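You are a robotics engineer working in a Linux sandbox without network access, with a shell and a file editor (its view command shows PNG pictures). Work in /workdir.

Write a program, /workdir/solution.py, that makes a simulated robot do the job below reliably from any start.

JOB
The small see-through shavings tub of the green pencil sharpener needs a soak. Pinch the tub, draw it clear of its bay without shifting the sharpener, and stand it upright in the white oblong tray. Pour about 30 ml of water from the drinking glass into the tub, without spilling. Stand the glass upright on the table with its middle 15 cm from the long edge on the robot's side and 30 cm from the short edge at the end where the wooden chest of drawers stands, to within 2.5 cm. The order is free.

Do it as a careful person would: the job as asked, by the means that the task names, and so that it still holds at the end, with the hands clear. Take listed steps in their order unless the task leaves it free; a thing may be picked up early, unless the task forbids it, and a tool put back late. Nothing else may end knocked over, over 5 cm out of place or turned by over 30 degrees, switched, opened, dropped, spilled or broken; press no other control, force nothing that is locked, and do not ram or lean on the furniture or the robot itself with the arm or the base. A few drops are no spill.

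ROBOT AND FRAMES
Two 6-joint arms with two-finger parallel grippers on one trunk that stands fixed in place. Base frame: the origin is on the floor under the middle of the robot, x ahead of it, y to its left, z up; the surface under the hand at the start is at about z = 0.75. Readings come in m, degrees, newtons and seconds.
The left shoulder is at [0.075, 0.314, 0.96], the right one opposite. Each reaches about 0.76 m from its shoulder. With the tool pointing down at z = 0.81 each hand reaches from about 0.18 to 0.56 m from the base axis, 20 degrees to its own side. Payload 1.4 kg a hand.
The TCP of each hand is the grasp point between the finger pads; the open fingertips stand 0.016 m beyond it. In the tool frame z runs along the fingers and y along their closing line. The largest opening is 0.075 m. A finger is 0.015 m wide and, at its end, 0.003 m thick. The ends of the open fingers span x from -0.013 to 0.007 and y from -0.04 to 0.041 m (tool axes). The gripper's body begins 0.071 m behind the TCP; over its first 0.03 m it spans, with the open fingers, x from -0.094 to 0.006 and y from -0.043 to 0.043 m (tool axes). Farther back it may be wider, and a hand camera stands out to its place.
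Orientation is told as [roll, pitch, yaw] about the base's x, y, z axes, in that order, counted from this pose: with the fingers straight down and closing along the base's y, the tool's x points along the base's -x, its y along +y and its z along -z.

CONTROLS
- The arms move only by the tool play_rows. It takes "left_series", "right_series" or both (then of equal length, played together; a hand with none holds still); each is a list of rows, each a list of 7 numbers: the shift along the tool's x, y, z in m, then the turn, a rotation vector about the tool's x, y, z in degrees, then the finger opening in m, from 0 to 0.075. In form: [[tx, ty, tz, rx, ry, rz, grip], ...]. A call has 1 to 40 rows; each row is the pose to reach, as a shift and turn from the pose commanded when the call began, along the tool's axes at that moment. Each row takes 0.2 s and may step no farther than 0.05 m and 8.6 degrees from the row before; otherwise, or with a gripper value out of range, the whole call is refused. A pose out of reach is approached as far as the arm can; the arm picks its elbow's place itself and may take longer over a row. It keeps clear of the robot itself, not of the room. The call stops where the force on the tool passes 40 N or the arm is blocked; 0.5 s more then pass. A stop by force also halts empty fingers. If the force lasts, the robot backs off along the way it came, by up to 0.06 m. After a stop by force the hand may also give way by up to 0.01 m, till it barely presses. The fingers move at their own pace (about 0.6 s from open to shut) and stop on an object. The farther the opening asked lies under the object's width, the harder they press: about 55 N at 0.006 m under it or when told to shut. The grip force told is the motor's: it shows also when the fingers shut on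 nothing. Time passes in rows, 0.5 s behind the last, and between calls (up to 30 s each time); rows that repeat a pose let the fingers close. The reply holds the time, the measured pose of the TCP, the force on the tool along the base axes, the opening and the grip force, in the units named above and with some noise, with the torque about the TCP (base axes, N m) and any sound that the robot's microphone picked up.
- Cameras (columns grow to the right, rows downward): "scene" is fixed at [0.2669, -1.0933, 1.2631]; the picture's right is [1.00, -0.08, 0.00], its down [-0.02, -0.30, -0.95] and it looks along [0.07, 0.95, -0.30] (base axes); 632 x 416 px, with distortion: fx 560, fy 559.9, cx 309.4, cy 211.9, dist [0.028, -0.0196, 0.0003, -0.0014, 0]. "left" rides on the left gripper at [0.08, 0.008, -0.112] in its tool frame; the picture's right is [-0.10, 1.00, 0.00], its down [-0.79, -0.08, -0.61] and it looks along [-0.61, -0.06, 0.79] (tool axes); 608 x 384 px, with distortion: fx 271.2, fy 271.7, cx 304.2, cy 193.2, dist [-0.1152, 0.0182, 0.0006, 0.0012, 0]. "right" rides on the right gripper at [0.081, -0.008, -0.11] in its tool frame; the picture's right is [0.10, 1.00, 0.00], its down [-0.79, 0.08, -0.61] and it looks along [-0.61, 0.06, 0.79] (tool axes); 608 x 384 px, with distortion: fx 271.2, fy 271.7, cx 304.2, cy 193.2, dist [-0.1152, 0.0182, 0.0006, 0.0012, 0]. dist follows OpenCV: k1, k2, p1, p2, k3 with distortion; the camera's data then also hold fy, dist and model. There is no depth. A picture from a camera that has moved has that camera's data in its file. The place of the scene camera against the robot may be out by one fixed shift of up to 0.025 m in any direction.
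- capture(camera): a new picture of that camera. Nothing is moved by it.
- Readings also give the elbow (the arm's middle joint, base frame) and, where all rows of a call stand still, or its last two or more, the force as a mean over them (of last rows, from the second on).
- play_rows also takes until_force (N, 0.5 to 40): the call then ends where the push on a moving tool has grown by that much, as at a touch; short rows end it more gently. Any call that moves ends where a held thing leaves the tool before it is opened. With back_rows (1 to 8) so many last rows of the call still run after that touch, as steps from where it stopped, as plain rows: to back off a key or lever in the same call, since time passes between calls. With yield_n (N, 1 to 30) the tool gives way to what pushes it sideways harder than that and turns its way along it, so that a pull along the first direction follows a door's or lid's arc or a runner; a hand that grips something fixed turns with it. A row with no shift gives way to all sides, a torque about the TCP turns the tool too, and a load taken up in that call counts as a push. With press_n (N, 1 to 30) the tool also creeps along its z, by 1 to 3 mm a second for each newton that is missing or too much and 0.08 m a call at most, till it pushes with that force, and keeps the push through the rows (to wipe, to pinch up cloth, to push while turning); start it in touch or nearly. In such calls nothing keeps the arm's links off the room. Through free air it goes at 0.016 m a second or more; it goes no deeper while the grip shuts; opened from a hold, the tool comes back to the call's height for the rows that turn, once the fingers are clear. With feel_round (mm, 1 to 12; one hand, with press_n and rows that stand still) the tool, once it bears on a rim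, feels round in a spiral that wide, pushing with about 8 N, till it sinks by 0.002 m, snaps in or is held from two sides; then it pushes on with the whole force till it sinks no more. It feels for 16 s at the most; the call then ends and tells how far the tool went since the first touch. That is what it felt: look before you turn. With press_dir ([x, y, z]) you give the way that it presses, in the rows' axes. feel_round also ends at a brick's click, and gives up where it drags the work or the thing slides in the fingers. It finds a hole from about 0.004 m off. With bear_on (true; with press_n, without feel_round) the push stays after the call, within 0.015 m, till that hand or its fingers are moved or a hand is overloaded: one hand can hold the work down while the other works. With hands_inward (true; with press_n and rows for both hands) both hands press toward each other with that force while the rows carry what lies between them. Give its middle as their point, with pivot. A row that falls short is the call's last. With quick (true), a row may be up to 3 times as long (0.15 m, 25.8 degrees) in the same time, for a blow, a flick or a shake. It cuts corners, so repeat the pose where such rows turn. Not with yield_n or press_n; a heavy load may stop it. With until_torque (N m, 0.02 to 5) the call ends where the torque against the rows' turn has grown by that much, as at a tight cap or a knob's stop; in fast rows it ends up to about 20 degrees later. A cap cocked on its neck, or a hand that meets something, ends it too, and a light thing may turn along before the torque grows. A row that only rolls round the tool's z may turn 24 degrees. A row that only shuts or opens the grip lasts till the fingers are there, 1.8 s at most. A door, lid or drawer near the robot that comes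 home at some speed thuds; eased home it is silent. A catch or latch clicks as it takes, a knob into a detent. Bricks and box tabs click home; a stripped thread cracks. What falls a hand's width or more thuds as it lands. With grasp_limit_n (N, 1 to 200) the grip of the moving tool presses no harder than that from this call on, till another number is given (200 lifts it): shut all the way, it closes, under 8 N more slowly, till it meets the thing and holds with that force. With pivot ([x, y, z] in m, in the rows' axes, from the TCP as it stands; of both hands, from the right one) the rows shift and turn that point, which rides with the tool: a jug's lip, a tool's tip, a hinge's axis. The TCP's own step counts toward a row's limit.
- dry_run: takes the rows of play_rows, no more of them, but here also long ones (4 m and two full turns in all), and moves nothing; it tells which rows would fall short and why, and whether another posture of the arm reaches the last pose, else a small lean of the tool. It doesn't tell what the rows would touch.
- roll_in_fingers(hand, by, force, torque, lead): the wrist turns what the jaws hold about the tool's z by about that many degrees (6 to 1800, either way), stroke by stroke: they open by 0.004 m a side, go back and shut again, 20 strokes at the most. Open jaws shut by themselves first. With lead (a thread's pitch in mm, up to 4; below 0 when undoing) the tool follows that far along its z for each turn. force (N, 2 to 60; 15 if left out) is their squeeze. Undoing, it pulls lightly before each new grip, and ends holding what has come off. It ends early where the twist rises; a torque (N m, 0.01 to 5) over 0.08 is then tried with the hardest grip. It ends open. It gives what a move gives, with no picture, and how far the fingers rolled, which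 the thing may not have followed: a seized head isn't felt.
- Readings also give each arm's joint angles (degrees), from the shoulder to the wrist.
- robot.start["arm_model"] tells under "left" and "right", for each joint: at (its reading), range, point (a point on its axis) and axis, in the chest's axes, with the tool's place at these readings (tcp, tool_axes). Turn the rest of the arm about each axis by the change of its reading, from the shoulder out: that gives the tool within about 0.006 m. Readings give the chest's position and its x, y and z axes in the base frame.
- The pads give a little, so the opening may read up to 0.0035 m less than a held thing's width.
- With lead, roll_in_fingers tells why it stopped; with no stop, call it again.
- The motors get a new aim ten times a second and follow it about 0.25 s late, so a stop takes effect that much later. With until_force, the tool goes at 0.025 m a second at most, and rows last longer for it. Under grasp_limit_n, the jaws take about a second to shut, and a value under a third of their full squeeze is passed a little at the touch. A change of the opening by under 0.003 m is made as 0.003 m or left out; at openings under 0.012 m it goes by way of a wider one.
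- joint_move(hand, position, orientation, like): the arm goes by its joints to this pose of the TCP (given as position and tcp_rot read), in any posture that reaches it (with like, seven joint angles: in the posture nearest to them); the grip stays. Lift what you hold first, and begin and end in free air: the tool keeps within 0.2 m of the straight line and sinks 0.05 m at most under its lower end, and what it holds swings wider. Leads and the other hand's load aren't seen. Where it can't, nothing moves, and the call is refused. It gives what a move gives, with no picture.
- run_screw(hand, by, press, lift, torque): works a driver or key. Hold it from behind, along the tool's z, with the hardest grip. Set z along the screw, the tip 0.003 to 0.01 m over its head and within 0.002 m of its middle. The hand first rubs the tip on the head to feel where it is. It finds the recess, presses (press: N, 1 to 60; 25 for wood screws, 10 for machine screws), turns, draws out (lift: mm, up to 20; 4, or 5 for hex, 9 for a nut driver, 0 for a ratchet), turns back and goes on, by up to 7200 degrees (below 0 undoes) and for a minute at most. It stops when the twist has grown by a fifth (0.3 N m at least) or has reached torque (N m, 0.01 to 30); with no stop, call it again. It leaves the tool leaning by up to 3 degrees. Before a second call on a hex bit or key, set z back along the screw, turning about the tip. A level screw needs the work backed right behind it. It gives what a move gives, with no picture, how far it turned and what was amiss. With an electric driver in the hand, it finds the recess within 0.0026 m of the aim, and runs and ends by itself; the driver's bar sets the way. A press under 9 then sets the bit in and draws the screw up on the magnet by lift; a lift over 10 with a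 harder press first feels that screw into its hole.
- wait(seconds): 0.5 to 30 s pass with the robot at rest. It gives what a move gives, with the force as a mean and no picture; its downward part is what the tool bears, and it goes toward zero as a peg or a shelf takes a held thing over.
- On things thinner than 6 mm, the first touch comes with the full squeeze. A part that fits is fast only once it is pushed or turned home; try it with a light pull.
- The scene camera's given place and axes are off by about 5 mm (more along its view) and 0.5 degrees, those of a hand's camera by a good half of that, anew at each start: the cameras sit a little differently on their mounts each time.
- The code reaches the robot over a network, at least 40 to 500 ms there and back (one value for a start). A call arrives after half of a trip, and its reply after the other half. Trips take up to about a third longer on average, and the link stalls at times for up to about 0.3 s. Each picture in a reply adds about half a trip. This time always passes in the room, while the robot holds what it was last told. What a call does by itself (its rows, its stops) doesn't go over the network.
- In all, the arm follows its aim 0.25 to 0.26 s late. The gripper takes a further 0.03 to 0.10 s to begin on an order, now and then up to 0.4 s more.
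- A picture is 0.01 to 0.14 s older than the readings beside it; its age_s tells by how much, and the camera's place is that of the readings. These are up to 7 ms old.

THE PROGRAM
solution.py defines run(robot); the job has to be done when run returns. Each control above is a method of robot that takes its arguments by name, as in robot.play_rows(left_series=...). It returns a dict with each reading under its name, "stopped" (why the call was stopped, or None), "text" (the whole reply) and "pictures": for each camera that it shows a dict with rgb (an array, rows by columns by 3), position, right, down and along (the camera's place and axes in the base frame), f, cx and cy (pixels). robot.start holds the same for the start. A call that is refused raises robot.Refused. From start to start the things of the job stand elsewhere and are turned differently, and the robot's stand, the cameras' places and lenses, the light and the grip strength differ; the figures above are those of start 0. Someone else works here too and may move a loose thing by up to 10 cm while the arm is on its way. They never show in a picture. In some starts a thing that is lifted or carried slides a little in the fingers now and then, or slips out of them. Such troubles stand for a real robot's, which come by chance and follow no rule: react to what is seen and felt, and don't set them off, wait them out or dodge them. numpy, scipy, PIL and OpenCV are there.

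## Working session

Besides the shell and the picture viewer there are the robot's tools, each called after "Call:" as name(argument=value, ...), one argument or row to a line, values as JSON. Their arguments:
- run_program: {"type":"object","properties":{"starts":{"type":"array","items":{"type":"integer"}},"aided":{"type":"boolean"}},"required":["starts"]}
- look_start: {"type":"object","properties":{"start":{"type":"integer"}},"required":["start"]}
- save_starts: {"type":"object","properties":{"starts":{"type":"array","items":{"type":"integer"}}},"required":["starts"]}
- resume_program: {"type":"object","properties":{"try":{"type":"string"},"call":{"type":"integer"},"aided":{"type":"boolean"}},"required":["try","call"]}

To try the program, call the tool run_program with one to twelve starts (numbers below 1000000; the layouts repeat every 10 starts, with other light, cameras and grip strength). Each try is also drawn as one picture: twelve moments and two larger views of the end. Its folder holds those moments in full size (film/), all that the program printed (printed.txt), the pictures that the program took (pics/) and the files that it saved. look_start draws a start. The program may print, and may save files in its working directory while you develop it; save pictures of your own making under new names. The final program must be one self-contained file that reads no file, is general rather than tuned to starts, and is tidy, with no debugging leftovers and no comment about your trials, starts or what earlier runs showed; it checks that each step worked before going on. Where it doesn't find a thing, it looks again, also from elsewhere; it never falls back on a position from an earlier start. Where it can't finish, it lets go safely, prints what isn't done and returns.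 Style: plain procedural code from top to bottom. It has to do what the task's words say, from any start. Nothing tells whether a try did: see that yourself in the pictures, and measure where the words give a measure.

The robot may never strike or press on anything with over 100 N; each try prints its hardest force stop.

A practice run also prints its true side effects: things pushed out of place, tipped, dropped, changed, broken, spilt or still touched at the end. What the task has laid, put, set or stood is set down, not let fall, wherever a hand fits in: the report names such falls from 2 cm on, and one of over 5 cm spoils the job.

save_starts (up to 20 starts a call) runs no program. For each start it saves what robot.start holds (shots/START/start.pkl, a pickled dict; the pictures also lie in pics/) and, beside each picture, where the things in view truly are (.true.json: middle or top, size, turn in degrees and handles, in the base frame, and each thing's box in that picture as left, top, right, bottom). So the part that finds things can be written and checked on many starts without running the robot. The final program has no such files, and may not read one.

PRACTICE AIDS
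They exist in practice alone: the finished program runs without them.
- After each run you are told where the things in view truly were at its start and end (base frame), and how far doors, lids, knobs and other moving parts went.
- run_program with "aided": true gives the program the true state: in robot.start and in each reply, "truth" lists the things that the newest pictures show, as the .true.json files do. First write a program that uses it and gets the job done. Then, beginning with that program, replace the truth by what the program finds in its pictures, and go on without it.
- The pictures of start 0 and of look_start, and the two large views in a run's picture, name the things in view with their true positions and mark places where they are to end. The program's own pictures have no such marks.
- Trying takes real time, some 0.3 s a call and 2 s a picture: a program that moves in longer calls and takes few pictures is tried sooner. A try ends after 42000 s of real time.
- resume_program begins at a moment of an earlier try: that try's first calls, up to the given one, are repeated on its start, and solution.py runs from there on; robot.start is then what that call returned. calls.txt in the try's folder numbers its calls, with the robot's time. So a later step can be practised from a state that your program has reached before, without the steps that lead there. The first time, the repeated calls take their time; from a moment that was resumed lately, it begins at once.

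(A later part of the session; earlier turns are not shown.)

```bash
cd /workdir && cat src/a_head.py src/b_locate.py
```

```text
"""Stands the shavings tub in the tray, pours 30 ml of water into it and stands the glass at its place.

The arms' readings are some degrees off, so every picture of a hand camera is first located against the
pattern of the table top. That also calibrates the arms. Things are then found by fitting their outlines.
Poses are 4 x 4 matrices in the base frame; lengths are in m, angles in degrees and volumes in ml.
"""
import cv2
import numpy as np
from scipy.optimize import brentq
from scipy.spatial.transform import Rotation

# The job
POUR_ML, POUR_SLACK = 30.0, 3.5
FROM_LONG_EDGE, FROM_SHORT_EDGE = 0.15, 0.30
TABLE_Z = 0.75

# The things. Their frames lie in the middle of their undersides; sizes are half length, half width and height
SIZES = {"tub": np.array([0.038, 0.0316, 0.0396]), "tray": np.array([0.101, 0.071, 0.015]),
         "glass": np.array([0.037, 0.037, 0.085]), "sharpener": np.array([0.052, 0.052, 0.135]),
         "beam": np.array([0.116, 0.435, 0.063]), "trunk": np.array([0.05, 0.36, 0.7])}
TRAY_FLOOR = np.array([0.086, 0.056, 0.004])
GLASS_HEIGHT, GLASS_FLOOR, GLASS_WALL = 0.085, 0.005, 0.0034
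GLASS_RADIUS, GLASS_TAPER = 0.0301, 0.044  # the inner radius at height z is GLASS_RADIUS + GLASS_TAPER * z
GLASS_MOUTH = GLASS_RADIUS + GLASS_TAPER * GLASS_HEIGHT
WEIR = 0.02  # ml/s over the lip for the square of the ml that stand above it
EMPTY_WEIGHT = {"tub": 0.2, "glass": 1.5}  # N
SQUEEZE = {"tub": 20, "glass": 200}  # N; the glass takes all that the gripper has

# The robot
SIDE = {"left": 1, "right": -1}
WRIST = np.array([-0.044, 0.0, -0.1662])  # where the last two axes cross, in the tool frame
UPPER_ARM, FOREARM, FOREARM_CRANK, WRIST_LINK = 0.264, 0.2522, 13.76, 0.074
JOINT_LAG = np.array([0.2, 0.55, 0.5, 0.35, 0.3, 0.3])  # how far friction holds each joint back
JOINT_GIVE = np.array([0.72, 0.72, 0.72, 5.7, 5.7, 5.7])  # degrees per N m
HAND_WEIGHT, HAND_CENTRE = 10.0, np.array([-0.04, 0.0, -0.12])
BEAM_PLACE, TRUNK_PLACE = np.array([0.046, 0.0, 0.796]), np.array([0.06, 0.0, 0.859])  # the stand of the arms
OPEN, AJAR = 0.075, 0.036
UP = np.array([0.0, 0.0, 1.0])
FINGERS_DOWN = np.diag([-1.0, 1.0, -1.0, 1.0])

# Pictures are redrawn as those of this pinhole camera, and the table top on a grid of 1 mm
FOCAL, CENTRE, PICTURE = 272.0, np.array([390.0, 250.0]), (780, 500)
PINHOLE = np.array([[FOCAL, 0, CENTRE[0]], [0, FOCAL, CENTRE[1]], [0, 0, 1]])
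CELL, GRID_ORIGIN, GRID_SHAPE = 0.001, np.array([0.03, -0.72]), (850, 1400)

# Fitting: how far a thing may be from a guess (shift, turn, water level)
STANDING_SPREAD = (0.003, 0.003, 0.0001, 0.05, 0.05, 3.0, 0.004)
LEANING_SPREAD = (0.003, 0.003, 0.003, 4.0, 4.0, 3.0, 0.004)
HELD_SPREAD = (0.0015, 0.0008, 0.0015, 0.8, 0.8, 0.8, 0.002)
SLID_SPREAD = (0.006, 0.0015, 0.006, 1.5, 4.0, 1.5, 0.003)
# The scores from which a thing counts as seen: where it was expected, in a search of many views and in one of a single view
STILL_THERE, FOUND, FOUND_AT_A_GLANCE = 0.2, 0.26, 0.38


class Trouble(Exception):
    """A step did not work out."""


# ---------------------------------------------------------------- geometry

def unit(v):
    return v / (np.linalg.norm(v, axis=-1, keepdims=True) + 1e-12)


def pose(shift=(0, 0, 0), turn=(0, 0, 0)):
    """The pose, or stack of poses, with this position and rotation vector."""
    shift, turn = np.broadcast_arrays(np.asarray(shift, float), np.asarray(turn, float))
    out = np.zeros(shift.shape[:-1] + (4, 4))
    out[..., :3, :3] = Rotation.from_rotvec(np.radians(turn)).as_matrix()
    out[..., :3, 3] = shift
    out[..., 3, 3] = 1
    return out


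def standing(x, y, yaw=0.0, z=TABLE_Z):
    return pose((x, y, z), (0, 0, yaw))


def inv(frame):
    return np.linalg.inv(frame)


def apply(frame, points):
    return np.asarray(points, float) @ frame[:3, :3].T + frame[:3, 3]


def difference(a, b):
    """The shift and the turn, along the outer axes, that lead from pose b to pose a."""
    turn = Rotation.from_matrix(a[:3, :3] @ b[:3, :3].T).as_rotvec(degrees=True)
    return np.concatenate([a[:3, 3] - b[:3, 3], turn])


def nudged(frame, change):
    """The pose after such a shift and turn."""
    out = pose(turn=change[..., 3:6]) @ frame
    out[..., :3, 3] = frame[:3, 3] + change[..., :3]
    return out


def heading(v):
    return np.degrees(np.arctan2(v[1], v[0]))


def tilt_of(frame):
    return np.degrees(np.arccos(np.clip(frame[2, 2], -1, 1)))


def box_corners(low, high):
    return np.array([(x, y, z) for x in (low[0], high[0]) for y in (low[1], high[1]) for z in (low[2], high[2])])


def corners_of(name):
    return box_corners(SIZES[name] * (-1, -1, 0), SIZES[name])


# ---------------------------------------------------------------- the arms

def arm_base(hand):
    return np.array([0.06, 0.3 * SIDE[hand], 0.96])


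def arm_posture(hand, tool):
    """A point on each joint's axis, the axes, and how many degrees the joints have to spare."""
    wrist = apply(tool, WRIST)
    out = unit((wrist - arm_base(hand)) * (1, 1, 0))
    across = np.array([-out[1], out[0], 0.0])
    sideways = tool[:3, 2] @ across
    link = unit(tool[:3, 2] - sideways * across)
    swing_axis = (link @ out) * UP - link[2] * out
    shoulder = arm_base(hand) + 0.02 * out
    knuckle = wrist - WRIST_LINK * link
    span = np.linalg.norm(knuckle - shoulder)
    bend = np.arccos(np.clip((span ** 2 - UPPER_ARM ** 2 - FOREARM ** 2) / (2 * UPPER_ARM * FOREARM), -1, 1))
    lean = (np.arctan2((knuckle - shoulder) @ out, knuckle[2] - shoulder[2])
            - np.arctan2(FOREARM * np.sin(bend), UPPER_ARM + FOREARM * np.cos(bend)))
    elbow = shoulder + UPPER_ARM * (np.sin(lean) * out + np.cos(lean) * UP)
    nod = np.degrees(np.arctan2(-link[2], link @ out) - lean - bend) - FOREARM_CRANK + 90
    swing = np.degrees(np.arcsin(sideways))
    roll = np.degrees(np.arctan2(tool[:3, 1] @ swing_axis, -tool[:3, 0] @ swing_axis))
    slack = UPPER_ARM + FOREARM - 0.003 - span
    spare = min(600 * slack, 150 - np.degrees(bend), 88 - abs(nod), 80 - abs(swing), 118 - abs(roll))
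    return (np.array([arm_base(hand), shoulder, elbow, knuckle, wrist, wrist]),
            np.array([UP, across, across, across, swing_axis, tool[:3, 2]]), spare)


def joint_effects(hand, tool, weight_at):
    """The tool's shift and turn for a degree of each joint, and the joints' torques from 1 N of weight."""
    points, axes, _ = arm_posture(hand, tool)
    effects = np.vstack([np.radians(np.cross(axes, tool[:3, 3] - points)).T, axes.T])
    return effects, -np.cross(axes, weight_at - points)[:, 2]


def load_of(world, hand):
    """The weight of what the hand holds, and where that acts in the tool frame."""
    held = world["held"]
    return (held["weight"], apply(held["grip"], 0.035 * UP)) if held and held["hand"] == hand else (0.0, np.zeros(3))


def error_modes(hand, tool, load):
    """The ways in which the true hand may differ from its reading, each at its likely size."""
    weight = HAND_WEIGHT + load[0]
    effects, torques = joint_effects(hand, tool, apply(tool, (HAND_WEIGHT * HAND_CENTRE + load[0] * load[1]) / weight))
    mount = np.kron(np.diag([0.001, 0.4]), tool[:3, :3])
    modes = np.hstack([effects * (1.0, 0.7, 0.9, 2.5, 1.8, 2.0), effects * torques * weight * 0.2, mount, np.eye(6, 3) * 0.006])
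    return np.hstack([modes * (hand == "left"), modes * (hand == "right")])


def read_pose(reply, hand):
    turn = Rotation.from_euler("xyz", reply[hand + "_tcp_rot"], degrees=True).as_rotvec(degrees=True)
    return pose(reply[hand + "_position"], turn) @ FINGERS_DOWN


def reading_error(world, hand, tool):
    return error_modes(hand, tool, load_of(world, hand)) @ world["calibration"]


def tool_pose(world, hand):
    """Where the tool truly is."""
    read = read_pose(world["reply"], hand)
    return nudged(read, reading_error(world, hand, read))


def hand_pose(x, y, z, yaw=0.0, pitch=0.0):
    """The tool with its fingers down, then pitched away from its camera, which faces the yaw."""
    return pose((x, y, z), (0, 0, yaw)) @ pose(turn=(0, -pitch, 0)) @ FINGERS_DOWN


def sweep(hand, start, end, count):
    """Poses from start (left out) to end, swinging round the arm's base. What is upright stays so."""
    ends = []
    for tool in (start, end):
        wrist = apply(tool, WRIST) - arm_base(hand)
        bearing = heading(wrist)
        yaw = bearing + (heading(tool[:3, 1]) - bearing + 90) % 360 - 180
        ends.append(np.array([np.hypot(*wrist[:2]), 0, wrist[2], bearing, yaw]))
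    first, last = (pose(turn=-yaw * UP) @ pose(-tool[:3, 3]) @ tool for (*_, yaw), tool in zip(ends, (start, end)))
    part = np.arange(1, count + 1)[:, None] / count
    reach, bearing, yaw = np.split(ends[0] + part * (ends[1] - ends[0]), [3, 4], axis=1)
    wrists = pose(arm_base(hand), bearing * UP) @ pose(reach, (yaw - bearing) * UP)
    return list(wrists @ nudged(first, part * difference(last, first)) @ pose(-WRIST))


def aim_for(world, hand, tool):
    """What the joints must aim at for the tool to be truly at this pose, with what it holds."""
    weight, centre = load_of(world, hand)
    effects, torques = joint_effects(hand, tool, apply(tool, centre))
    return nudged(tool, world["trim"][hand] - reading_error(world, hand, tool) - effects @ (weight * torques * JOINT_GIVE))


def play(world, hand, aims, **options):
    """Takes the joints through these aims, one a row, leading each joint by as much as it lags."""
    for first in range(0, len(aims), 40):
        back, rows = inv(world["command"][hand]), []
        for aim in aims[first:first + 40]:
            effects, _ = joint_effects(hand, aim, aim[:3, 3])
            turns = np.linalg.lstsq(effects, difference(aim, world["aim"][hand]), rcond=1e-5)[0]
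            world["lead"][hand] = np.clip(world["lead"][hand] + 3 * turns, -JOINT_LAG, JOINT_LAG)
            world["aim"][hand], world["command"][hand] = aim, nudged(aim, effects @ world["lead"][hand])
            rows.append(difference(back @ world["command"][hand], np.eye(4)).tolist() + [world["opening"][hand]])
        reply = world["reply"] = world["robot"].play_rows(**{hand + "_series": rows}, **options)
        if reply["stopped"] or "out of reach" in reply["text"]:
            take_up_reading(world, hand)
            raise Trouble(f"the {hand} arm was stopped ({reply['stopped'] or 'out of reach'})")


def take_up_reading(world, hand):
    """Goes on from where the arm reads to be."""
    world["aim"][hand] = world["command"][hand] = read_pose(world["reply"], hand)
    world["lead"][hand], world["trim"][hand] = np.zeros(6), np.zeros(6)


def move(world, hand, *tools, pace=1.0, **options):
    """Moves the tool through these true poses."""
    aims = [world["aim"][hand]]
    for tool in tools:
        goal = aim_for(world, hand, tool)
        rough = [aims[-1]] + sweep(hand, aims[-1], goal, 6)
        steps = np.array([difference(b, a) for a, b in zip(rough, rough[1:])])
        longest = np.linalg.norm(steps.reshape(-1, 2, 3), axis=2) / (0.03, 6.0)
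        aims += sweep(hand, aims[-1], goal, int(6 * longest.max() / pace) + 1)
    play(world, hand, aims[1:] + aims[-1:], **options)
    note("move", hand, len(aims), world["reply"]["t"], (difference(tool_pose(world, hand), tools[-1]) * MM).round(1), world["reply"][hand + "_contact_force"], world["reply"][hand + "_grip_width"])  #DEV


def settle(world, hand, tool, pace=0.3):
    """Moves to a true pose nearby and corrects what is left over."""
    for _ in range(4):
        move(world, hand, tool, pace=pace)
        miss = difference(tool, tool_pose(world, hand))
        if np.linalg.norm(miss / ([0.0025] * 3 + [1.0] * 3)) < 1:
            return
        if np.linalg.norm(miss[:3]) > 0.02:
            raise Trouble(f"something holds the {hand} arm back")
        world["trim"][hand] += 0.7 * miss

# ---------------------------------------------------------------- pictures, and where they were taken from

def project(camera, points):
    local = (points - camera[:3, 3]) @ camera[:3, :3]
    return local[..., :2] / np.maximum(local[..., 2:], 1e-3) * FOCAL + CENTRE


def on_table(camera, pixels):
    rays = np.column_stack([(pixels - CENTRE) / FOCAL, np.ones(len(pixels))]) @ camera[:3, :3].T
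    return camera[:3, 3] + rays * (TABLE_Z - camera[2, 3]) / rays[:, 2:]


def blur(image, sigma):
    return cv2.GaussianBlur(image, (0, 0), sigma)


def blank_out(mask, camera, corners, margin):
    """Clears the part of the mask that a convex body covers."""
    a, b = np.triu_indices(len(corners))
    points = np.linspace(corners[a], corners[b], 40).reshape(-1, 3)
    points = points[apply(inv(camera), points)[:, 2] > 0.01]
    if len(points):
        hull = cv2.convexHull(project(camera, points).astype(np.int32))
        cv2.fillConvexPoly(mask, hull, 0)
        cv2.polylines(mask, [hull], True, 0, 2 * margin)


def gripper_parts(opening):
    """The two fingers and the body, as convex sets of points in the tool frame."""
    finger = np.array([(0.007, 0, 0.016), (0.007, 0.003, 0.016), (-0.006, 0, 0.014), (0.007, 0.024, -0.050),
                       (0.007, 0.024, -0.065), (0.007, 0, -0.065), (-0.07, 0, -0.065)]) + (0, opening / 2, 0)
    return [finger, finger * (1, -1, 1), box_corners((-0.094, -0.05, -0.13), (0.007, 0.05, -0.06))]


def make_view(picture, reply, hand, offset):
    lens = np.array([[picture["f"], 0, picture["cx"]], [0, picture.get("fy", picture["f"]), picture["cy"]], [0, 0, 1]])
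    distortion = np.array(picture.get("dist", np.zeros(5)), float)
    u, v = cv2.initUndistortRectifyMap(lens, distortion, None, PINHOLE, PICTURE, cv2.CV_32FC1)
    raw = np.asarray(picture["rgb"])
    rgb = cv2.remap(raw, u, v, cv2.INTER_CUBIC, borderMode=cv2.BORDER_REPLICATE)
    axes = Rotation.from_matrix(np.column_stack([picture["right"], picture["down"], picture["along"]]))
    read = read_pose(reply, hand)
    mount = offset @ inv(read) @ pose(picture["position"], axes.as_rotvec(degrees=True))
    clear = ((u > 2) & (v > 2) & (u < raw.shape[1] - 3) & (v < raw.shape[0] - 3)).astype(np.uint8)
    return {"hand": hand, "read": read, "mount": mount, "error": np.zeros(6), "camera": read @ mount,
            "colour": np.log(rgb.astype(np.float32) + 8), "clear": clear}


def view_past_gripper(world, picture, reply, hand):
    view = dict(make_view(picture, reply, hand, world["camera offset"][hand]), load=load_of(world, hand))
    for part in gripper_parts(reply[hand + "_grip_width"]):
        blank_out(view["clear"], view["mount"], part, 4)
    return view


def from_above(view, image, z=TABLE_Z):
    """The image redrawn on the grid (rows along x, columns along y), as if it all lay at height z."""
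    camera = view["camera"]
    to_ray = np.column_stack([(0, CELL, 0), (CELL, 0, 0), np.append(GRID_ORIGIN, z) - camera[:3, 3]])
    warp = PINHOLE @ camera[:3, :3].T @ to_ray
    rows, columns = np.ogrid[:GRID_SHAPE[0], :GRID_SHAPE[1]]
    top = cv2.warpPerspective(image, warp, GRID_SHAPE[::-1], flags=cv2.INTER_LINEAR | cv2.WARP_INVERSE_MAP)
    top[warp[2, 0] * columns < -warp[2, 1] * rows - warp[2, 2]] = 0
    return top


def grid_points(cells, z=TABLE_Z):
    return np.column_stack([GRID_ORIGIN + CELL * cells, np.full(len(cells), z)])


def redness(view):
    return blur(view["colour"][..., 0] - view["colour"][..., 2], 1)


def table_pattern(view):
    """The fine pattern of the table top from above, and how sharply the view shows each cell."""
    x, y, z = view["camera"][:3, 3] - np.append(GRID_ORIGIN, TABLE_Z)
    rows, columns = np.ogrid[:GRID_SHAPE[0], :GRID_SHAPE[1]]
    sharpness = (FOCAL * CELL * z / ((rows * CELL - x) ** 2 + z * z + (columns * CELL - y) ** 2)).astype(np.float32)
    red = redness(view)
    pale = np.uint8(red < max(0.2, np.percentile(red[view["clear"] > 0], 85) - 0.42))  # the tray, the floor and such
    clear = view["clear"] * (1 - cv2.dilate(cv2.erode(pale, np.ones((13, 13))), np.ones((25, 25))))
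    blank_out(clear, view["camera"], BEAM_PLACE + corners_of("beam"), 4)
    seen = (from_above(view, clear) * (sharpness > 0.27)).astype(np.float32)
    light = from_above(view, blur(view["colour"] @ np.float32([0.5, 0.35, 0.15]), 0.6))
    pattern = (blur(light, 1) - blur(light * seen, 4) / (blur(seen, 4) + 1e-6)) * seen
    pattern /= np.sqrt(cv2.blur(pattern * pattern, (15, 15)) + 0.012 ** 2)
    seen = cv2.erode(seen, np.ones((5, 5)))
    return pattern * seen, seen * np.minimum(sharpness, 1)


def match_patches(first, second, reach, half, stride):
    """Patches of one table pattern, where they lie in another, and in which direction that is sure."""
    shared = cv2.erode((first[1] * second[1] > 0).astype(np.uint8), np.ones((2 * half + 1, 2 * half + 1)))
    edge = half + reach
    found = []
    for i, j in edge + stride * np.argwhere(shared[edge:-edge:stride, edge:-edge:stride]):
        likeness = cv2.matchTemplate(second[0][i - edge:i + edge + 1, j - edge:j + edge + 1],
                                     first[0][i - half:i + half + 1, j - half:j + half + 1], cv2.TM_CCOEFF_NORMED)
        _, best, _, (x, y) = cv2.minMaxLoc(likeness)
        if best < 0.42 or min(x, y) < 1 or max(x, y) >= 2 * reach:
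            continue
        near = likeness[y - 1:y + 2, x - 1:x + 2]
        skew = (near[0, 2] + near[2, 0] - near[0, 0] - near[2, 2]) / 4
        peak = np.array([[2 * best - near[0, 1] - near[2, 1], skew], [skew, 2 * best - near[1, 0] - near[1, 2]]])
        if np.linalg.det(peak) > 1e-5:
            fine = np.linalg.solve(2 * peak, [near[2, 1] - near[0, 1], near[1, 2] - near[1, 0]]).clip(-1, 1)
            sure = np.linalg.cholesky(peak / np.trace(peak))
            found.append([i, j, *(fine + (i + y - reach, j + x - reach)), *sure.ravel()])
    found = np.reshape(found, (-1, 8))
    return grid_points(found[:, :2]), grid_points(found[:, 2:4]), found[:, 4:].reshape(-1, 2, 2)


def mismatch(camera_a, camera_b, pixels_a, pixels_b, sure):
    """How far apart two cameras put the same spots of the table, per metre of their height."""
    gap = on_table(camera_a, pixels_a) - on_table(camera_b, pixels_b)
    return np.einsum("ni,nij->nj", gap[:, :2], sure) * 2 / (camera_a[2, 3] + camera_b[2, 3] - 2 * TABLE_Z)


def error_covariance(views):
    modes = np.vstack([error_modes(view["hand"], view["read"], view["load"]) for view in views])
    return modes, modes @ modes.T + np.diag(np.tile([0.001] * 3 + [0.25] * 3, len(views)) ** 2)


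def set_error(view, error):
    view["error"] = error
    view["camera"] = nudged(view["read"], error) @ view["mount"]


def adjust(views, links, expected, covariance, tolerances):
    """Shifts and turns the views till the linked spots agree. Links to a view not listed hold it still."""
    steps = np.diag([1e-5] * 3 + [1e-3] * 3)
    place = {id(view): 6 * k + np.arange(6) for k, view in enumerate(views)}
    prior = np.linalg.inv(covariance)
    for tolerance in tolerances:
        errors = np.concatenate([view["error"] for view in views])
        stiffness, pull, agreeing = prior.copy(), prior @ (errors - expected), 0
        varied = {id(view): nudged(view["read"], view["error"] + steps) @ view["mount"] for view in views}
        for a, b, *spots in links:
            gap = mismatch(a["camera"], b["camera"], *spots)
            slopes = [mismatch(camera, b["camera"], *spots) for camera in varied[id(a)]]
            slopes += [mismatch(a["camera"], camera, *spots) for camera in varied.get(id(b), [])]
            slopes = (np.stack(slopes, -1) - gap[..., None]) / np.resize(steps.diagonal(), len(slopes))
            size = np.linalg.norm(gap, axis=1) / tolerance
            weight = 1 / ((1 + size ** 2) * max(tolerance, 0.002)) ** 2
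            index = np.concatenate([place[id(view)] for view in (a, b) if id(view) in place])
            stiffness[np.ix_(index, index)] += np.einsum("n,nki,nkj->ij", weight, slopes, slopes)
            pull[index] += np.einsum("n,nki,nk->i", weight, slopes, gap)
            agreeing += np.sum(size < 1.5)
        for view, error in zip(views, (errors - np.linalg.solve(stiffness, pull)).reshape(-1, 6)):
            set_error(view, error)
    return agreeing


def link(a, b, pattern_a, pattern_b, *search):
    here, there, sure = match_patches(pattern_a, pattern_b, *search)
    return a, b, project(a["camera"], here), project(b["camera"], there), sure


def calibrate(world):
    """Estimates the arms' errors from all the views that have been located."""
    modes, covariance = error_covariance(world["located"])
    errors = np.concatenate([view["error"] for view in world["located"]])
    world["calibration"] = modes.T @ np.linalg.solve(covariance, errors)


def map_table(world, views):
    """Locates the views against each other and merges them into one pattern of the table top."""
    _, covariance = error_covariance(views)
    for reach, half, stride in ((45, 32, 40), (30, 28, 36), (25, 24, 28), (22, 24, 24), (10, 24, 24), (4, 24, 24)):
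        patterns = [table_pattern(view) for view in views]
        links = [link(views[i], views[j], patterns[i], patterns[j], reach, half, stride)
                 for i in range(len(views)) for j in range(i)]
        agreeing = adjust(views, links, 0, covariance, np.geomspace(reach * 0.002, 0.0015, 12))
    if agreeing < max(150, 0.5 * sum(len(entry[2]) for entry in links)):
        raise Trouble("the pictures of the table top do not fit together")
    patterns = [table_pattern(view) for view in views]
    weight = sum(sharpness ** 2 for _, sharpness in patterns)
    world["pattern"] = sum(pattern * sharpness ** 2 for pattern, sharpness in patterns) / (weight + 1e-6), weight
    world["located"] = [{key: view[key] for key in ("hand", "read", "load", "error")} for view in views]
    calibrate(world)
    note("map", agreeing, sum(len(entry[2]) for entry in links))  #DEV


def locate(world, view):
    """Finds where a new view was taken from, by the calibration and the pattern of the table top."""
    expected = reading_error(world, view["hand"], view["read"])
    overhead = {"camera": pose((0.4, 0, TABLE_Z + 0.3)) @ FINGERS_DOWN}
    covariance = np.diag([0.002] * 3 + [0.5] * 3) ** 2
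    set_error(view, expected)
    for reach in (14, 4):
        spots = link(view, overhead, table_pattern(view), world["pattern"], reach, 16, 14)
        agreeing = adjust([view], [spots], expected, covariance, np.geomspace(reach * 0.002, 0.002, 8))
    note("locate", view["hand"], agreeing, len(spots[2]), (view["error"] - expected) * MM)  #DEV
    if agreeing < max(10, 0.6 * len(spots[2])):
        set_error(view, expected)
    else:
        world["located"].append({key: view[key] for key in ("hand", "read", "load", "error")})
        calibrate(world)


def take_picture(world, hand):
    return world["robot"].capture(camera=hand)["pictures"][hand], world["reply"], hand


def look(world, hand):
    view = view_past_gripper(world, *take_picture(world, hand))
    locate(world, view)
    return view
```

```bash
cd /workdir && cat src/c_fit.py src/d_things.py
```

```text
# ---------------------------------------------------------------- fitting outlines to pictures

def edge_fields(view):
    """The view's edges, sharp and blurred. Each pixel: twice the edge's direction as a vector, and visibility."""
    if "edges" not in view:
        mix = np.float32([[0.45, 0.8, 0.5], [0.25, -0.8, 0.0], [0.1, 0.0, -0.5]])
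        smooth = blur(view["colour"] @ mix, 0.9)
        du, dv = (cv2.Sobel(smooth, -1, *order, scale=1 / 8) for order in ((1, 0), (0, 1)))
        energy = (du * du + dv * dv).sum(2)
        scale = view["clear"] / (0.6 * energy + 0.8 * blur(energy, 3) + 0.02 ** 2)
        field = np.dstack([(dv * dv - du * du).sum(2) * scale, -2 * (du * dv).sum(2) * scale, view["clear"]])
        view["edges"] = blur(field, 0.5), blur(field, 2.5)
    return view["edges"]


def sample(image, pixels):
    pixels = pixels.clip(-9, 9999).astype(np.float32)
    return cv2.remap(image, pixels[..., 0], pixels[..., 1], cv2.INTER_LINEAR)


def edge_support(view, frames, points, tangents, blurred=False):
    """How well edges follow an outline at each of its points, and whether the point is in sight.

    The outline is given in its own frame; frames is a stack of poses to try it at.
    """
    local = inv(view["camera"]) @ frames
    turn = local[:, :3, :3].transpose(0, 2, 1)
    at, along = points @ turn + local[:, None, :3, 3], tangents @ turn
    ray = at[..., :2] / np.maximum(at[..., 2:], 1e-3)
    u, v = np.moveaxis(along[..., :2] - ray * along[..., 2:], -1, 0)
    edge = sample(edge_fields(view)[blurred], ray * FOCAL + CENTRE)
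    return (edge[..., 0] * (u * u - v * v) + edge[..., 1] * 2 * u * v) / (u * u + v * v + 0.01), edge[..., 2]


def strokes(lines, spacing):
    """Points along straight lines, and their tangents."""
    points, tangents = [], []
    for a, b in np.array(lines, float):
        count = max(1, round(np.linalg.norm(b - a) / spacing))
        points += [a + (b - a) * (k + 0.5) / count for k in range(count)]
        tangents += [unit(b - a)] * count
    return np.array(points), np.array(tangents)


def best_fit(score, spread, rounds=18, tries=240):
    """The parameters, of about the size of spread, that score(parameters, blurred) likes best."""
    random = np.random.default_rng(0)
    mean, covariance = np.zeros(len(spread)), np.eye(len(spread))
    for k in range(rounds):
        guesses = random.multivariate_normal(mean, covariance, tries)
        guesses[0] = mean
        merit = score(guesses * spread, k < rounds // 4) - 0.002 * (guesses ** 2).sum(1)
        best = guesses[np.argsort(-merit)[:tries // 12]]
        covariance = 0.3 * covariance + 0.7 * (best - mean).T @ (best - mean) / len(best)
        mean = best.mean(0)
    return mean * spread


def camera_offset(views):
    """How far a hand's camera sits from its given place, judged by where it sees the open fingers."""
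    outer = [(0.007, y, z) for y, z in ((0.0375, 0.015), (0.040, 0.015), (0.0436, -0.005), (0.0463, -0.015), (0.059, -0.045))]
    inner = [(x, 0.0375, z) for x, z in ((0.005, 0.015), (-0.005, 0.0127), (-0.010, 0.0075), (-0.025, -0.0154))]
    lines = np.array([line for edge in (outer, inner) for line in zip(edge, edge[1:])])
    outline = strokes([*lines, *(lines * (1, -1, 1))], 0.003)

    def score(shifts, blurred):
        return np.mean([edge_support(view, view["read"] @ pose(-shifts), *outline, blurred)[0] for view in views], (0, 2))

    return pose(best_fit(score, [0.004] * 3))


# ---------------------------------------------------------------- the things and how they are found

def rectangle(half_x, half_y, z, corner):
    return [line for s in (-1, 1) for line in (((corner - half_x, s * half_y, z), (half_x - corner, s * half_y, z)),
                                               ((s * half_x, corner - half_y, z), (s * half_x, half_y - corner, z)))]


def tub_lines():
    x, y, top = SIZES["tub"]
    uprights = [((a, b, 0.002), (a, b, top)) for a in (0.001 - x, x - 0.001) for b in (0.001 - y, y - 0.001)]
    return rectangle(x, y, top, 0.004) + rectangle(x, y, 0.0005, 0.004) + uprights


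FIXED_OUTLINES = {"tub": strokes(tub_lines(), 0.011), "tray": strokes(rectangle(*SIZES["tray"], 0.018), 0.013)}


def glass_outline(view, frames, levels):
    """The water's surface, floor and sides and the glass's sides and rim, as this view sees them."""
    eye, up = (inv(frames) @ view["camera"][:, 3]).T[..., None], frames[:, 2].T[..., None]
    facing = np.arctan2(eye[1], eye[0])
    ring = facing + np.radians(np.arange(5, 360, 10))
    grazing = np.arccos(np.clip((GLASS_RADIUS + GLASS_TAPER * eye[2]) / np.hypot(eye[0], eye[1]), -1, 1))
    flanks, part = facing + grazing * np.repeat([-1, 1], 8), np.tile(np.linspace(0.06, 0.94, 8), 2)

    def surface(angle):
        rise = up[0] * np.cos(angle) + up[1] * np.sin(angle)
        z = (up[2] * levels[:, None] - GLASS_RADIUS * rise) / (up[2] + GLASS_TAPER * rise)
        return z.clip(GLASS_FLOOR, GLASS_HEIGHT)

    points, tangents = [], []
    for angle, z, wall, runs in ((ring, surface(ring), 0, "level"),
                                 (facing + np.radians(np.arange(-68, 69, 8)), GLASS_FLOOR, 0, "round"),
                                 (flanks, GLASS_FLOOR + part * (surface(flanks) - GLASS_FLOOR), 0, "up"),
                                 (flanks, GLASS_HEIGHT * 0.55 * part, GLASS_WALL, "up"),
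                                 (flanks, GLASS_HEIGHT * (0.55 + 0.45 * part), GLASS_WALL, "up"),
                                 (ring, GLASS_HEIGHT, GLASS_WALL, "round")):
        c, s, one = np.cos(angle), np.sin(angle), np.ones_like(angle)
        radius = GLASS_RADIUS + GLASS_TAPER * z + wall
        points.append(np.dstack([radius * c, radius * s, z * one]))
        if runs == "up":
            tangents.append(np.dstack([GLASS_TAPER * c, GLASS_TAPER * s, one]))
        else:
            axis = frames[:, None, 2, :3] if runs == "level" else UP
            tangents.append(unit(np.cross(axis, np.dstack([c, s, -GLASS_TAPER * one]))))
    return np.hstack(points), np.hstack(tangents)


def likeness(views, name, frames, levels, blurred):
    """How well the views show the thing at each of these poses: about 0 for not at all, 0.6 for plainly."""
    support, seen = np.zeros(len(frames)), np.zeros(len(frames))
    for view in views:
        near = np.all(np.abs(project(view["camera"], frames[:, :3, 3]) - CENTRE) < 1.3 * CENTRE, axis=1)
        if near.any():
            outline = FIXED_OUTLINES.get(name) or glass_outline(view, frames[near], levels[near])
            edges, visible = edge_support(view, frames[near], *outline, blurred)
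            support[near] += edges.mean(1)
            seen[near] += visible.mean(1)
    return support / (seen + 0.15 + 0.08 * len(views))


def refit(views, name, frame, level, spread, pivot=np.eye(4), **effort):
    """Fits a thing near a guess of its pose and water level. It may shift and turn about the pivot."""
    def placed(change):
        return frame @ pivot @ pose(change[..., :3], change[..., 3:6]) @ inv(pivot), level + change[..., 6]

    def score(changes, blurred):
        return likeness(views, name, *placed(changes), blurred)

    change = best_fit(score, np.array(spread), **effort)
    return dict(zip(("pose", "level"), placed(change)), score=score(change[None], False)[0])


def find(views, name, low, high):
    """Searches a rectangle of the table for a thing that stands about upright. None if it is not seen."""
    yaws, levels = {"tub": (np.arange(0, 180, 12), [0]), "tray": (np.arange(0, 180, 6), [0]),
                    "glass": ([0], np.arange(0.022, 0.065, 0.008))}[name]
    places = np.mgrid[low[0]:high[0]:0.006, low[1]:high[1]:0.006, TABLE_Z:1].reshape(3, -1).T
    kinds = [(yaw, level) for yaw in yaws for level in levels]
    scores = np.array([likeness(views, name, pose(places, yaw * UP), np.full(len(places), level), True)
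                       for yaw, level in kinds])
    fits = []
    for _ in range(8):
        kind, place = np.unravel_index(scores.argmax(), scores.shape)
        yaw, level = kinds[kind]
        fits.append(refit(views, name, pose(places[place], yaw * UP), level, STANDING_SPREAD, rounds=12, tries=120))
        scores[:, np.linalg.norm(places - places[place], axis=1) < 0.015] = -1
    best = max(fits, key=lambda fit: fit["score"])
    if name == "tub" and len(views) > 1:
        leaning = max((refit(views, name, fit["pose"], 0, LEANING_SPREAD) for fit in fits), key=lambda fit: fit["score"])
        best = leaning if leaning["score"] > best["score"] + 0.03 else best
    note("find", name, [(round(f["score"], 2), int(1000 * np.linalg.norm(difference(f["pose"], best["pose"])[:2]))) for f in fits], best["pose"][:3, 3], best["level"], best["score"], tilt_of(best["pose"]))  #DEV
    return best if best["score"] > (FOUND if len(views) > 1 else FOUND_AT_A_GLANCE) else None


def table_edge(views, outward, offsets, stretch):
    """The line at which the reddish wood ends, on the side that faces the given heading: its normal and offset."""
    line = strokes([((0, stretch[0], 0), (0, stretch[1], 0))], 0.012)
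    reds = [redness(view) for view in views]

    def score(guesses, blurred):
        frames = pose(turn=guesses[:, 1:] * UP) @ pose(guesses[:, :1] * (1, 0, 0) + TABLE_Z * UP)
        sides = [(line[0] + (x, 0, 0)) @ frames[:, :3, :3].transpose(0, 2, 1) + frames[:, None, :3, 3] for x in (-0.005, 0.005)]
        total, seen = 0, 0.5
        for view, red in zip(views, reds):
            edges, visible = edge_support(view, frames, *line, blurred)
            inside, outside = (sample(red, project(view["camera"], points)) for points in sides)
            total = total + (0.4 * edges + visible * np.clip(1.5 * (inside - outside), -0.6, 0.6)).mean(1)
            seen = seen + visible.mean(1)
        return total / seen

    guesses = np.mgrid[offsets[0]:offsets[1]:0.003, outward - 8:outward + 8:0.5].reshape(2, -1).T
    rough = guesses[score(guesses, True).argmax()]
    best = rough + best_fit(lambda changes, blurred: score(rough + changes, blurred), [0.002, 0.3], rounds=8, tries=60)
    note("edge", best, score(best[None], False), score(guesses[abs(guesses[:, 0] - best[0]) > 0.03], True).max())  #DEV
    if score(best[None], False)[0] < 0.3:
        raise Trouble("an edge of the table is not to be seen")
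    return pose(turn=best[1] * UP)[:2, 0], best[0]


def find_beam(views):
    """The beam's place. The frame of the pictures may lie a centimetre off the robot's own."""
    front, end, top = SIZES["beam"]
    outline = strokes([((front, -end, z), (front, end, z)) for z in (0, top)], 0.02)
    frames = pose(BEAM_PLACE + np.arange(-0.03, 0.03, 0.001)[:, None] * (1, 0, 0))
    return {"pose": frames[sum(edge_support(view, frames, *outline)[0].sum(1) for view in views).argmax()]}


def find_sharpener(views):
    """The place that looks green from every side, at the height of the sharpener's foot as at that of its lid."""
    greens = []
    for view in views:
        red, green, blue = np.moveaxis(blur(view["colour"], 1.5), -1, 0)
        greens.append(np.float32((green > red + 0.03) & (green > (red + blue) / 2 + 0.08)) * view["clear"])
    shares = [sum(from_above(view, green, z) for view, green in zip(views, greens))
              / (0.5 + sum(from_above(view, np.float32(view["clear"]), z) for view in views))
              for z in TABLE_Z + np.array([0.01, 0.05, 0.09])]
    _, best, _, cell = cv2.minMaxLoc(cv2.blur(np.min(shares, axis=0), (95, 95)))
    note("sharpener", best)  #DEV
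    if best < 0.1:
        raise Trouble("the sharpener is not to be seen")
    return {"pose": pose(grid_points(np.array([cell[::-1]]))[0])}


def water_volume(level, tilt=0.0):
    """What the glass holds at this tilt when the surface crosses its axis at this level."""
    z, step = np.linspace(GLASS_FLOOR, GLASS_HEIGHT, 400, endpoint=False, retstep=True)
    radius = GLASS_RADIUS + GLASS_TAPER * (z + step / 2)
    dry = np.clip((z + step / 2 - level) / (radius * np.tan(np.radians(max(tilt, 1.0)))), -1, 1)
    return 1e6 * step * np.sum(radius ** 2 * (np.arccos(dry) - dry * np.sqrt(1 - dry ** 2)))
```

```bash
cd /workdir && cat src/e_plan.py
```

```text
# ---------------------------------------------------------------- planning

def filled(corners):
    """Points about a centimetre apart all over a convex body."""
    a, b = np.triu_indices(len(corners))
    points = np.linspace(corners[a], corners[b], 9).reshape(-1, 3)
    return points[np.unique(np.round(points / 0.012), axis=0, return_index=True)[1]]


GRIPPER_POINTS = np.vstack([filled(part) for part in gripper_parts(AJAR) + [box_corners((-0.08, -0.036, -0.2), (-0.008, 0.036, -0.13))]])
HAND_POINTS = np.vstack([GRIPPER_POINTS, filled(box_corners((0.064, -0.026, -0.134), (0.102, 0.026, -0.098)))])  # with the camera
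BODY_POINTS = {"tub": filled(corners_of("tub")),
               "glass": np.array([apply(standing(0, 0, yaw, z), (GLASS_RADIUS + GLASS_TAPER * z + GLASS_WALL, 0, 0))
                                  for yaw in range(0, 360, 20) for z in np.linspace(0, GLASS_HEIGHT, 5)])}
BACKED_OFF = pose((0, 0, -0.065))
CHANGE_OF_HANDS = 8.0  # counts as so much strain


def gap_to(name, frame, points):
    half = SIZES[name] * (1, 1, 0.5)
    return np.linalg.norm((np.abs(apply(inv(frame), points) - half * UP) - half).clip(0), axis=1).min()


def room(world, points, ignored=()):
    """How far these points keep from the things on the table and from the robot's stand."""
    return min(gap_to(name, thing["pose"], points) for name, thing in world["things"].items() if name not in ignored)


def room_for_hand(world, hand, tools, points, ignored):
    """The same for points that ride with the tool. The robot itself keeps the gripper, as it reads, well off its beam."""
    gaps = [room(world, np.vstack([apply(tool, points) for tool in tools]), ignored)]
    for tool in tools:
        if tool[0, 3] < 0.33 and tool[2, 3] < 0.95:
            read = nudged(tool, -reading_error(world, hand, tool))
            gaps.append(gap_to("beam", pose(BEAM_PLACE), apply(read, GRIPPER_POINTS)) - 0.016)
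    return min(gaps)


def strain(world, hand, tools, points, ignored):
    """How awkward these poses are, for the joints and for the points that ride with the tool. Infinite if impossible."""
    spare = min(arm_posture(hand, tool)[2] for tool in tools)
    gap = room_for_hand(world, hand, tools, points, ignored) - 0.003 if spare > 1 else 0
    return 10 / spare + 0.01 / gap if gap > 0 else np.inf


def grips(name):
    """Ways to pinch a thing's wall on its -x side, each as the thing's pose in the tool frame and a demerit."""
    if name == "tub":
        wall, best_pitch = pose((0.001 - SIZES["tub"][0], 0, SIZES["tub"][2] - 0.008)), 15
    else:
        wall, best_pitch = pose((-GLASS_MOUTH - 0.0005, 0, GLASS_HEIGHT - 0.009), (0, -np.degrees(GLASS_TAPER), 0)), 25
    return [(inv(wall @ hand_pose(0, 0, 0, yaw, pitch)), ((pitch - best_pitch) / 30) ** 2)
            for yaw in (-90, 90) for pitch in (5, 15, 25, 35, 45)]


def pouring_pose(world, way, tilt):
    """The glass with its lip a little short of the tub's middle and its wall clear of the tub's rim.

    The way is the direction to pour in and the angle of the lip round the glass.
    """
    mouth = pose(apply(world["things"]["tub"]["pose"], SIZES["tub"] * UP), way[0] * UP)
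    lip = pose((-0.010, 0, 0.014 + GLASS_HEIGHT * np.cos(np.radians(tilt)) ** 2), (0, tilt, 0))
    return mouth @ lip @ standing(-GLASS_MOUTH, 0, way[1], -GLASS_HEIGHT)


def best_way_to_pour(world, hand, grip):
    """The strain of the easiest way to pour, and that way."""
    steepest = pouring_tilt(water_volume(world["things"]["glass"]["level"]), POUR_ML - world["poured"]) + 2
    points = np.vstack([HAND_POINTS, apply(grip, BODY_POINTS["glass"])])
    return min((strain(world, hand, [pouring_pose(world, (yaw, lip), tilt) @ inv(grip) for tilt in (0, 40, steepest)],
                       points, ("glass", "tub")) + abs(lip) / 100, (yaw, lip))
               for yaw in range(0, 360, 10) for lip in (-25, 0, 25))


def best_stand(world, hand, name, grip, stands):
    """The strain of the easiest of these poses to take a thing from or to leave it at, and that pose."""
    options = []
    for stand, demerit in stands:
        tool = stand @ inv(grip)
        tools = [tool, tool @ BACKED_OFF, pose(0.025 * UP) @ tool]
        options.append((demerit + strain(world, hand, tools, HAND_POINTS, (name, "tray")), stand))
    return min(options, key=lambda option: option[0], default=(np.inf, None))


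def as_it_stands(name, frame):
    """The poses that look alike, each with no demerit."""
    return [(frame @ pose(turn=yaw * UP), 0) for yaw in range(0, 360, 180 if name == "tub" else 10)]


def tray_margin(world, tub):
    """How far the tub's corners keep inside the tray's floor."""
    corners = apply(inv(world["things"]["tray"]["pose"]) @ tub, corners_of("tub"))
    return (TRAY_FLOOR - np.abs(corners))[:, :2].min()


def stands_in_tray(world):
    """Poses for the tub in the tray. Those near its middle and with room for the glass are better."""
    tubs = [world["things"]["tray"]["pose"] @ standing(x, 0, yaw, TRAY_FLOOR[2])
            for x in (0, -0.02, 0.02, -0.035, 0.035) for yaw in range(0, 360, 15)]
    tray = world["things"]["tray"]["pose"][:3, 3]
    return [(tub, 0.003 / tray_margin(world, tub) + 6 * np.linalg.norm(tub[:3, 3] - tray)
             + 30 * max(0, 0.08 - room(world, apply(tub, [0.06 * UP]), ("tub", "tray", "glass"))))
            for tub in tubs if tray_margin(world, tub) > 0.008]


def stands_on_the_way(world):
    """Free places along the table's edge where the glass can change hands. Those near its goal are better."""
    glasses = [world["goal"] @ pose((x, y, 0)) for x in (-0.06, 0, 0.06) for y in np.arange(-0.3, 0.15, 0.05)]
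    return [(stand, 20 * np.linalg.norm(difference(glass, world["goal"])[:2])) for glass in glasses
            if room(world, apply(glass, BODY_POINTS["glass"]), ("glass",)) > 0.02 for stand, _ in as_it_stands("glass", glass)]


def best_grasp(world, name, onward):
    """The hand, the grip and the thing's pose for it that are easiest now and for what follows, onward(hand, grip)."""
    options = []
    for hand in SIDE:
        for grip, demerit in grips(name):
            cost, stand = best_stand(world, hand, name, grip, as_it_stands(name, world["things"][name]["pose"]))
            if cost < np.inf:
                options.append((demerit + cost + onward(hand, grip), hand, grip, stand))
    cost, *grasp = min(options, key=lambda option: option[0], default=[np.inf])
    if cost == np.inf:
        raise Trouble(f"no hand can take the {name} as it stands")
    note("grasp", name, cost, grasp[0], "pitch", round(tilt_of(grasp[1] @ FINGERS_DOWN)), "yaw", round(heading(grasp[2][:3, 0])))  #DEV
    return grasp


def route(world, hand, start, goal):
    """Waypoints to the goal, as low as the things in between allow."""
    held, points, ignored = world["held"], HAND_POINTS, ()
    if held and held["hand"] == hand:
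        points, ignored = np.vstack([points, apply(held["grip"], BODY_POINTS[held["name"]])]), (held["name"],)
    needed = np.clip(room_for_hand(world, hand, [goal], points, ignored) - 0.001, 0.004, 0.012)
    for rises in sorted(np.mgrid[0:0.2:0.015, 0:0.2:0.015].reshape(2, -1).T, key=np.linalg.norm):
        first, last = pose(rises[:, None] * UP) @ [start, goal]
        way = [first] + sweep(hand, first, last, 25)
        if (min(arm_posture(hand, tool)[2] for tool in way) >= min(0, arm_posture(hand, start)[2])
                and room_for_hand(world, hand, way, points, ignored) >= needed):
            return [first, last, goal]
    raise Trouble(f"the {hand} arm has no free way")


# ---------------------------------------------------------------- how water leaves the glass

def brim_level(tilt):
    """Where the water's surface crosses the glass's axis when it just reaches the lip."""
    return GLASS_HEIGHT - GLASS_MOUTH * np.tan(np.radians(tilt))


def onset_tilt(volume):
    return brentq(lambda tilt: water_volume(brim_level(tilt), tilt) - volume, 0, 89)


def tipping(first, steepest):
    """The tilts of one pour, a row each. It is brisk, since a trickle clings to the glass and runs down outside."""
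    return np.concatenate([np.linspace(first, steepest, 6)[1:], [steepest] * 6, np.linspace(steepest, first, 5)[1:]])


def outflow(volume, tilts):
    """How much runs out during these rows. The lip is a weir: the flow goes with the square of what lies above it."""
    left = volume
    for tilt in np.interp(np.arange(0, len(tilts), 0.25), np.arange(len(tilts)), tilts):
        left -= 0.05 * WEIR * max(0, left - water_volume(brim_level(tilt), tilt)) ** 2
    return volume - left


def pouring_tilt(volume, wanted):
    first = onset_tilt(volume) - 8
    return brentq(lambda steepest: outflow(volume, tipping(first, steepest)) - min(wanted, volume / 2), first, 89.9)
```

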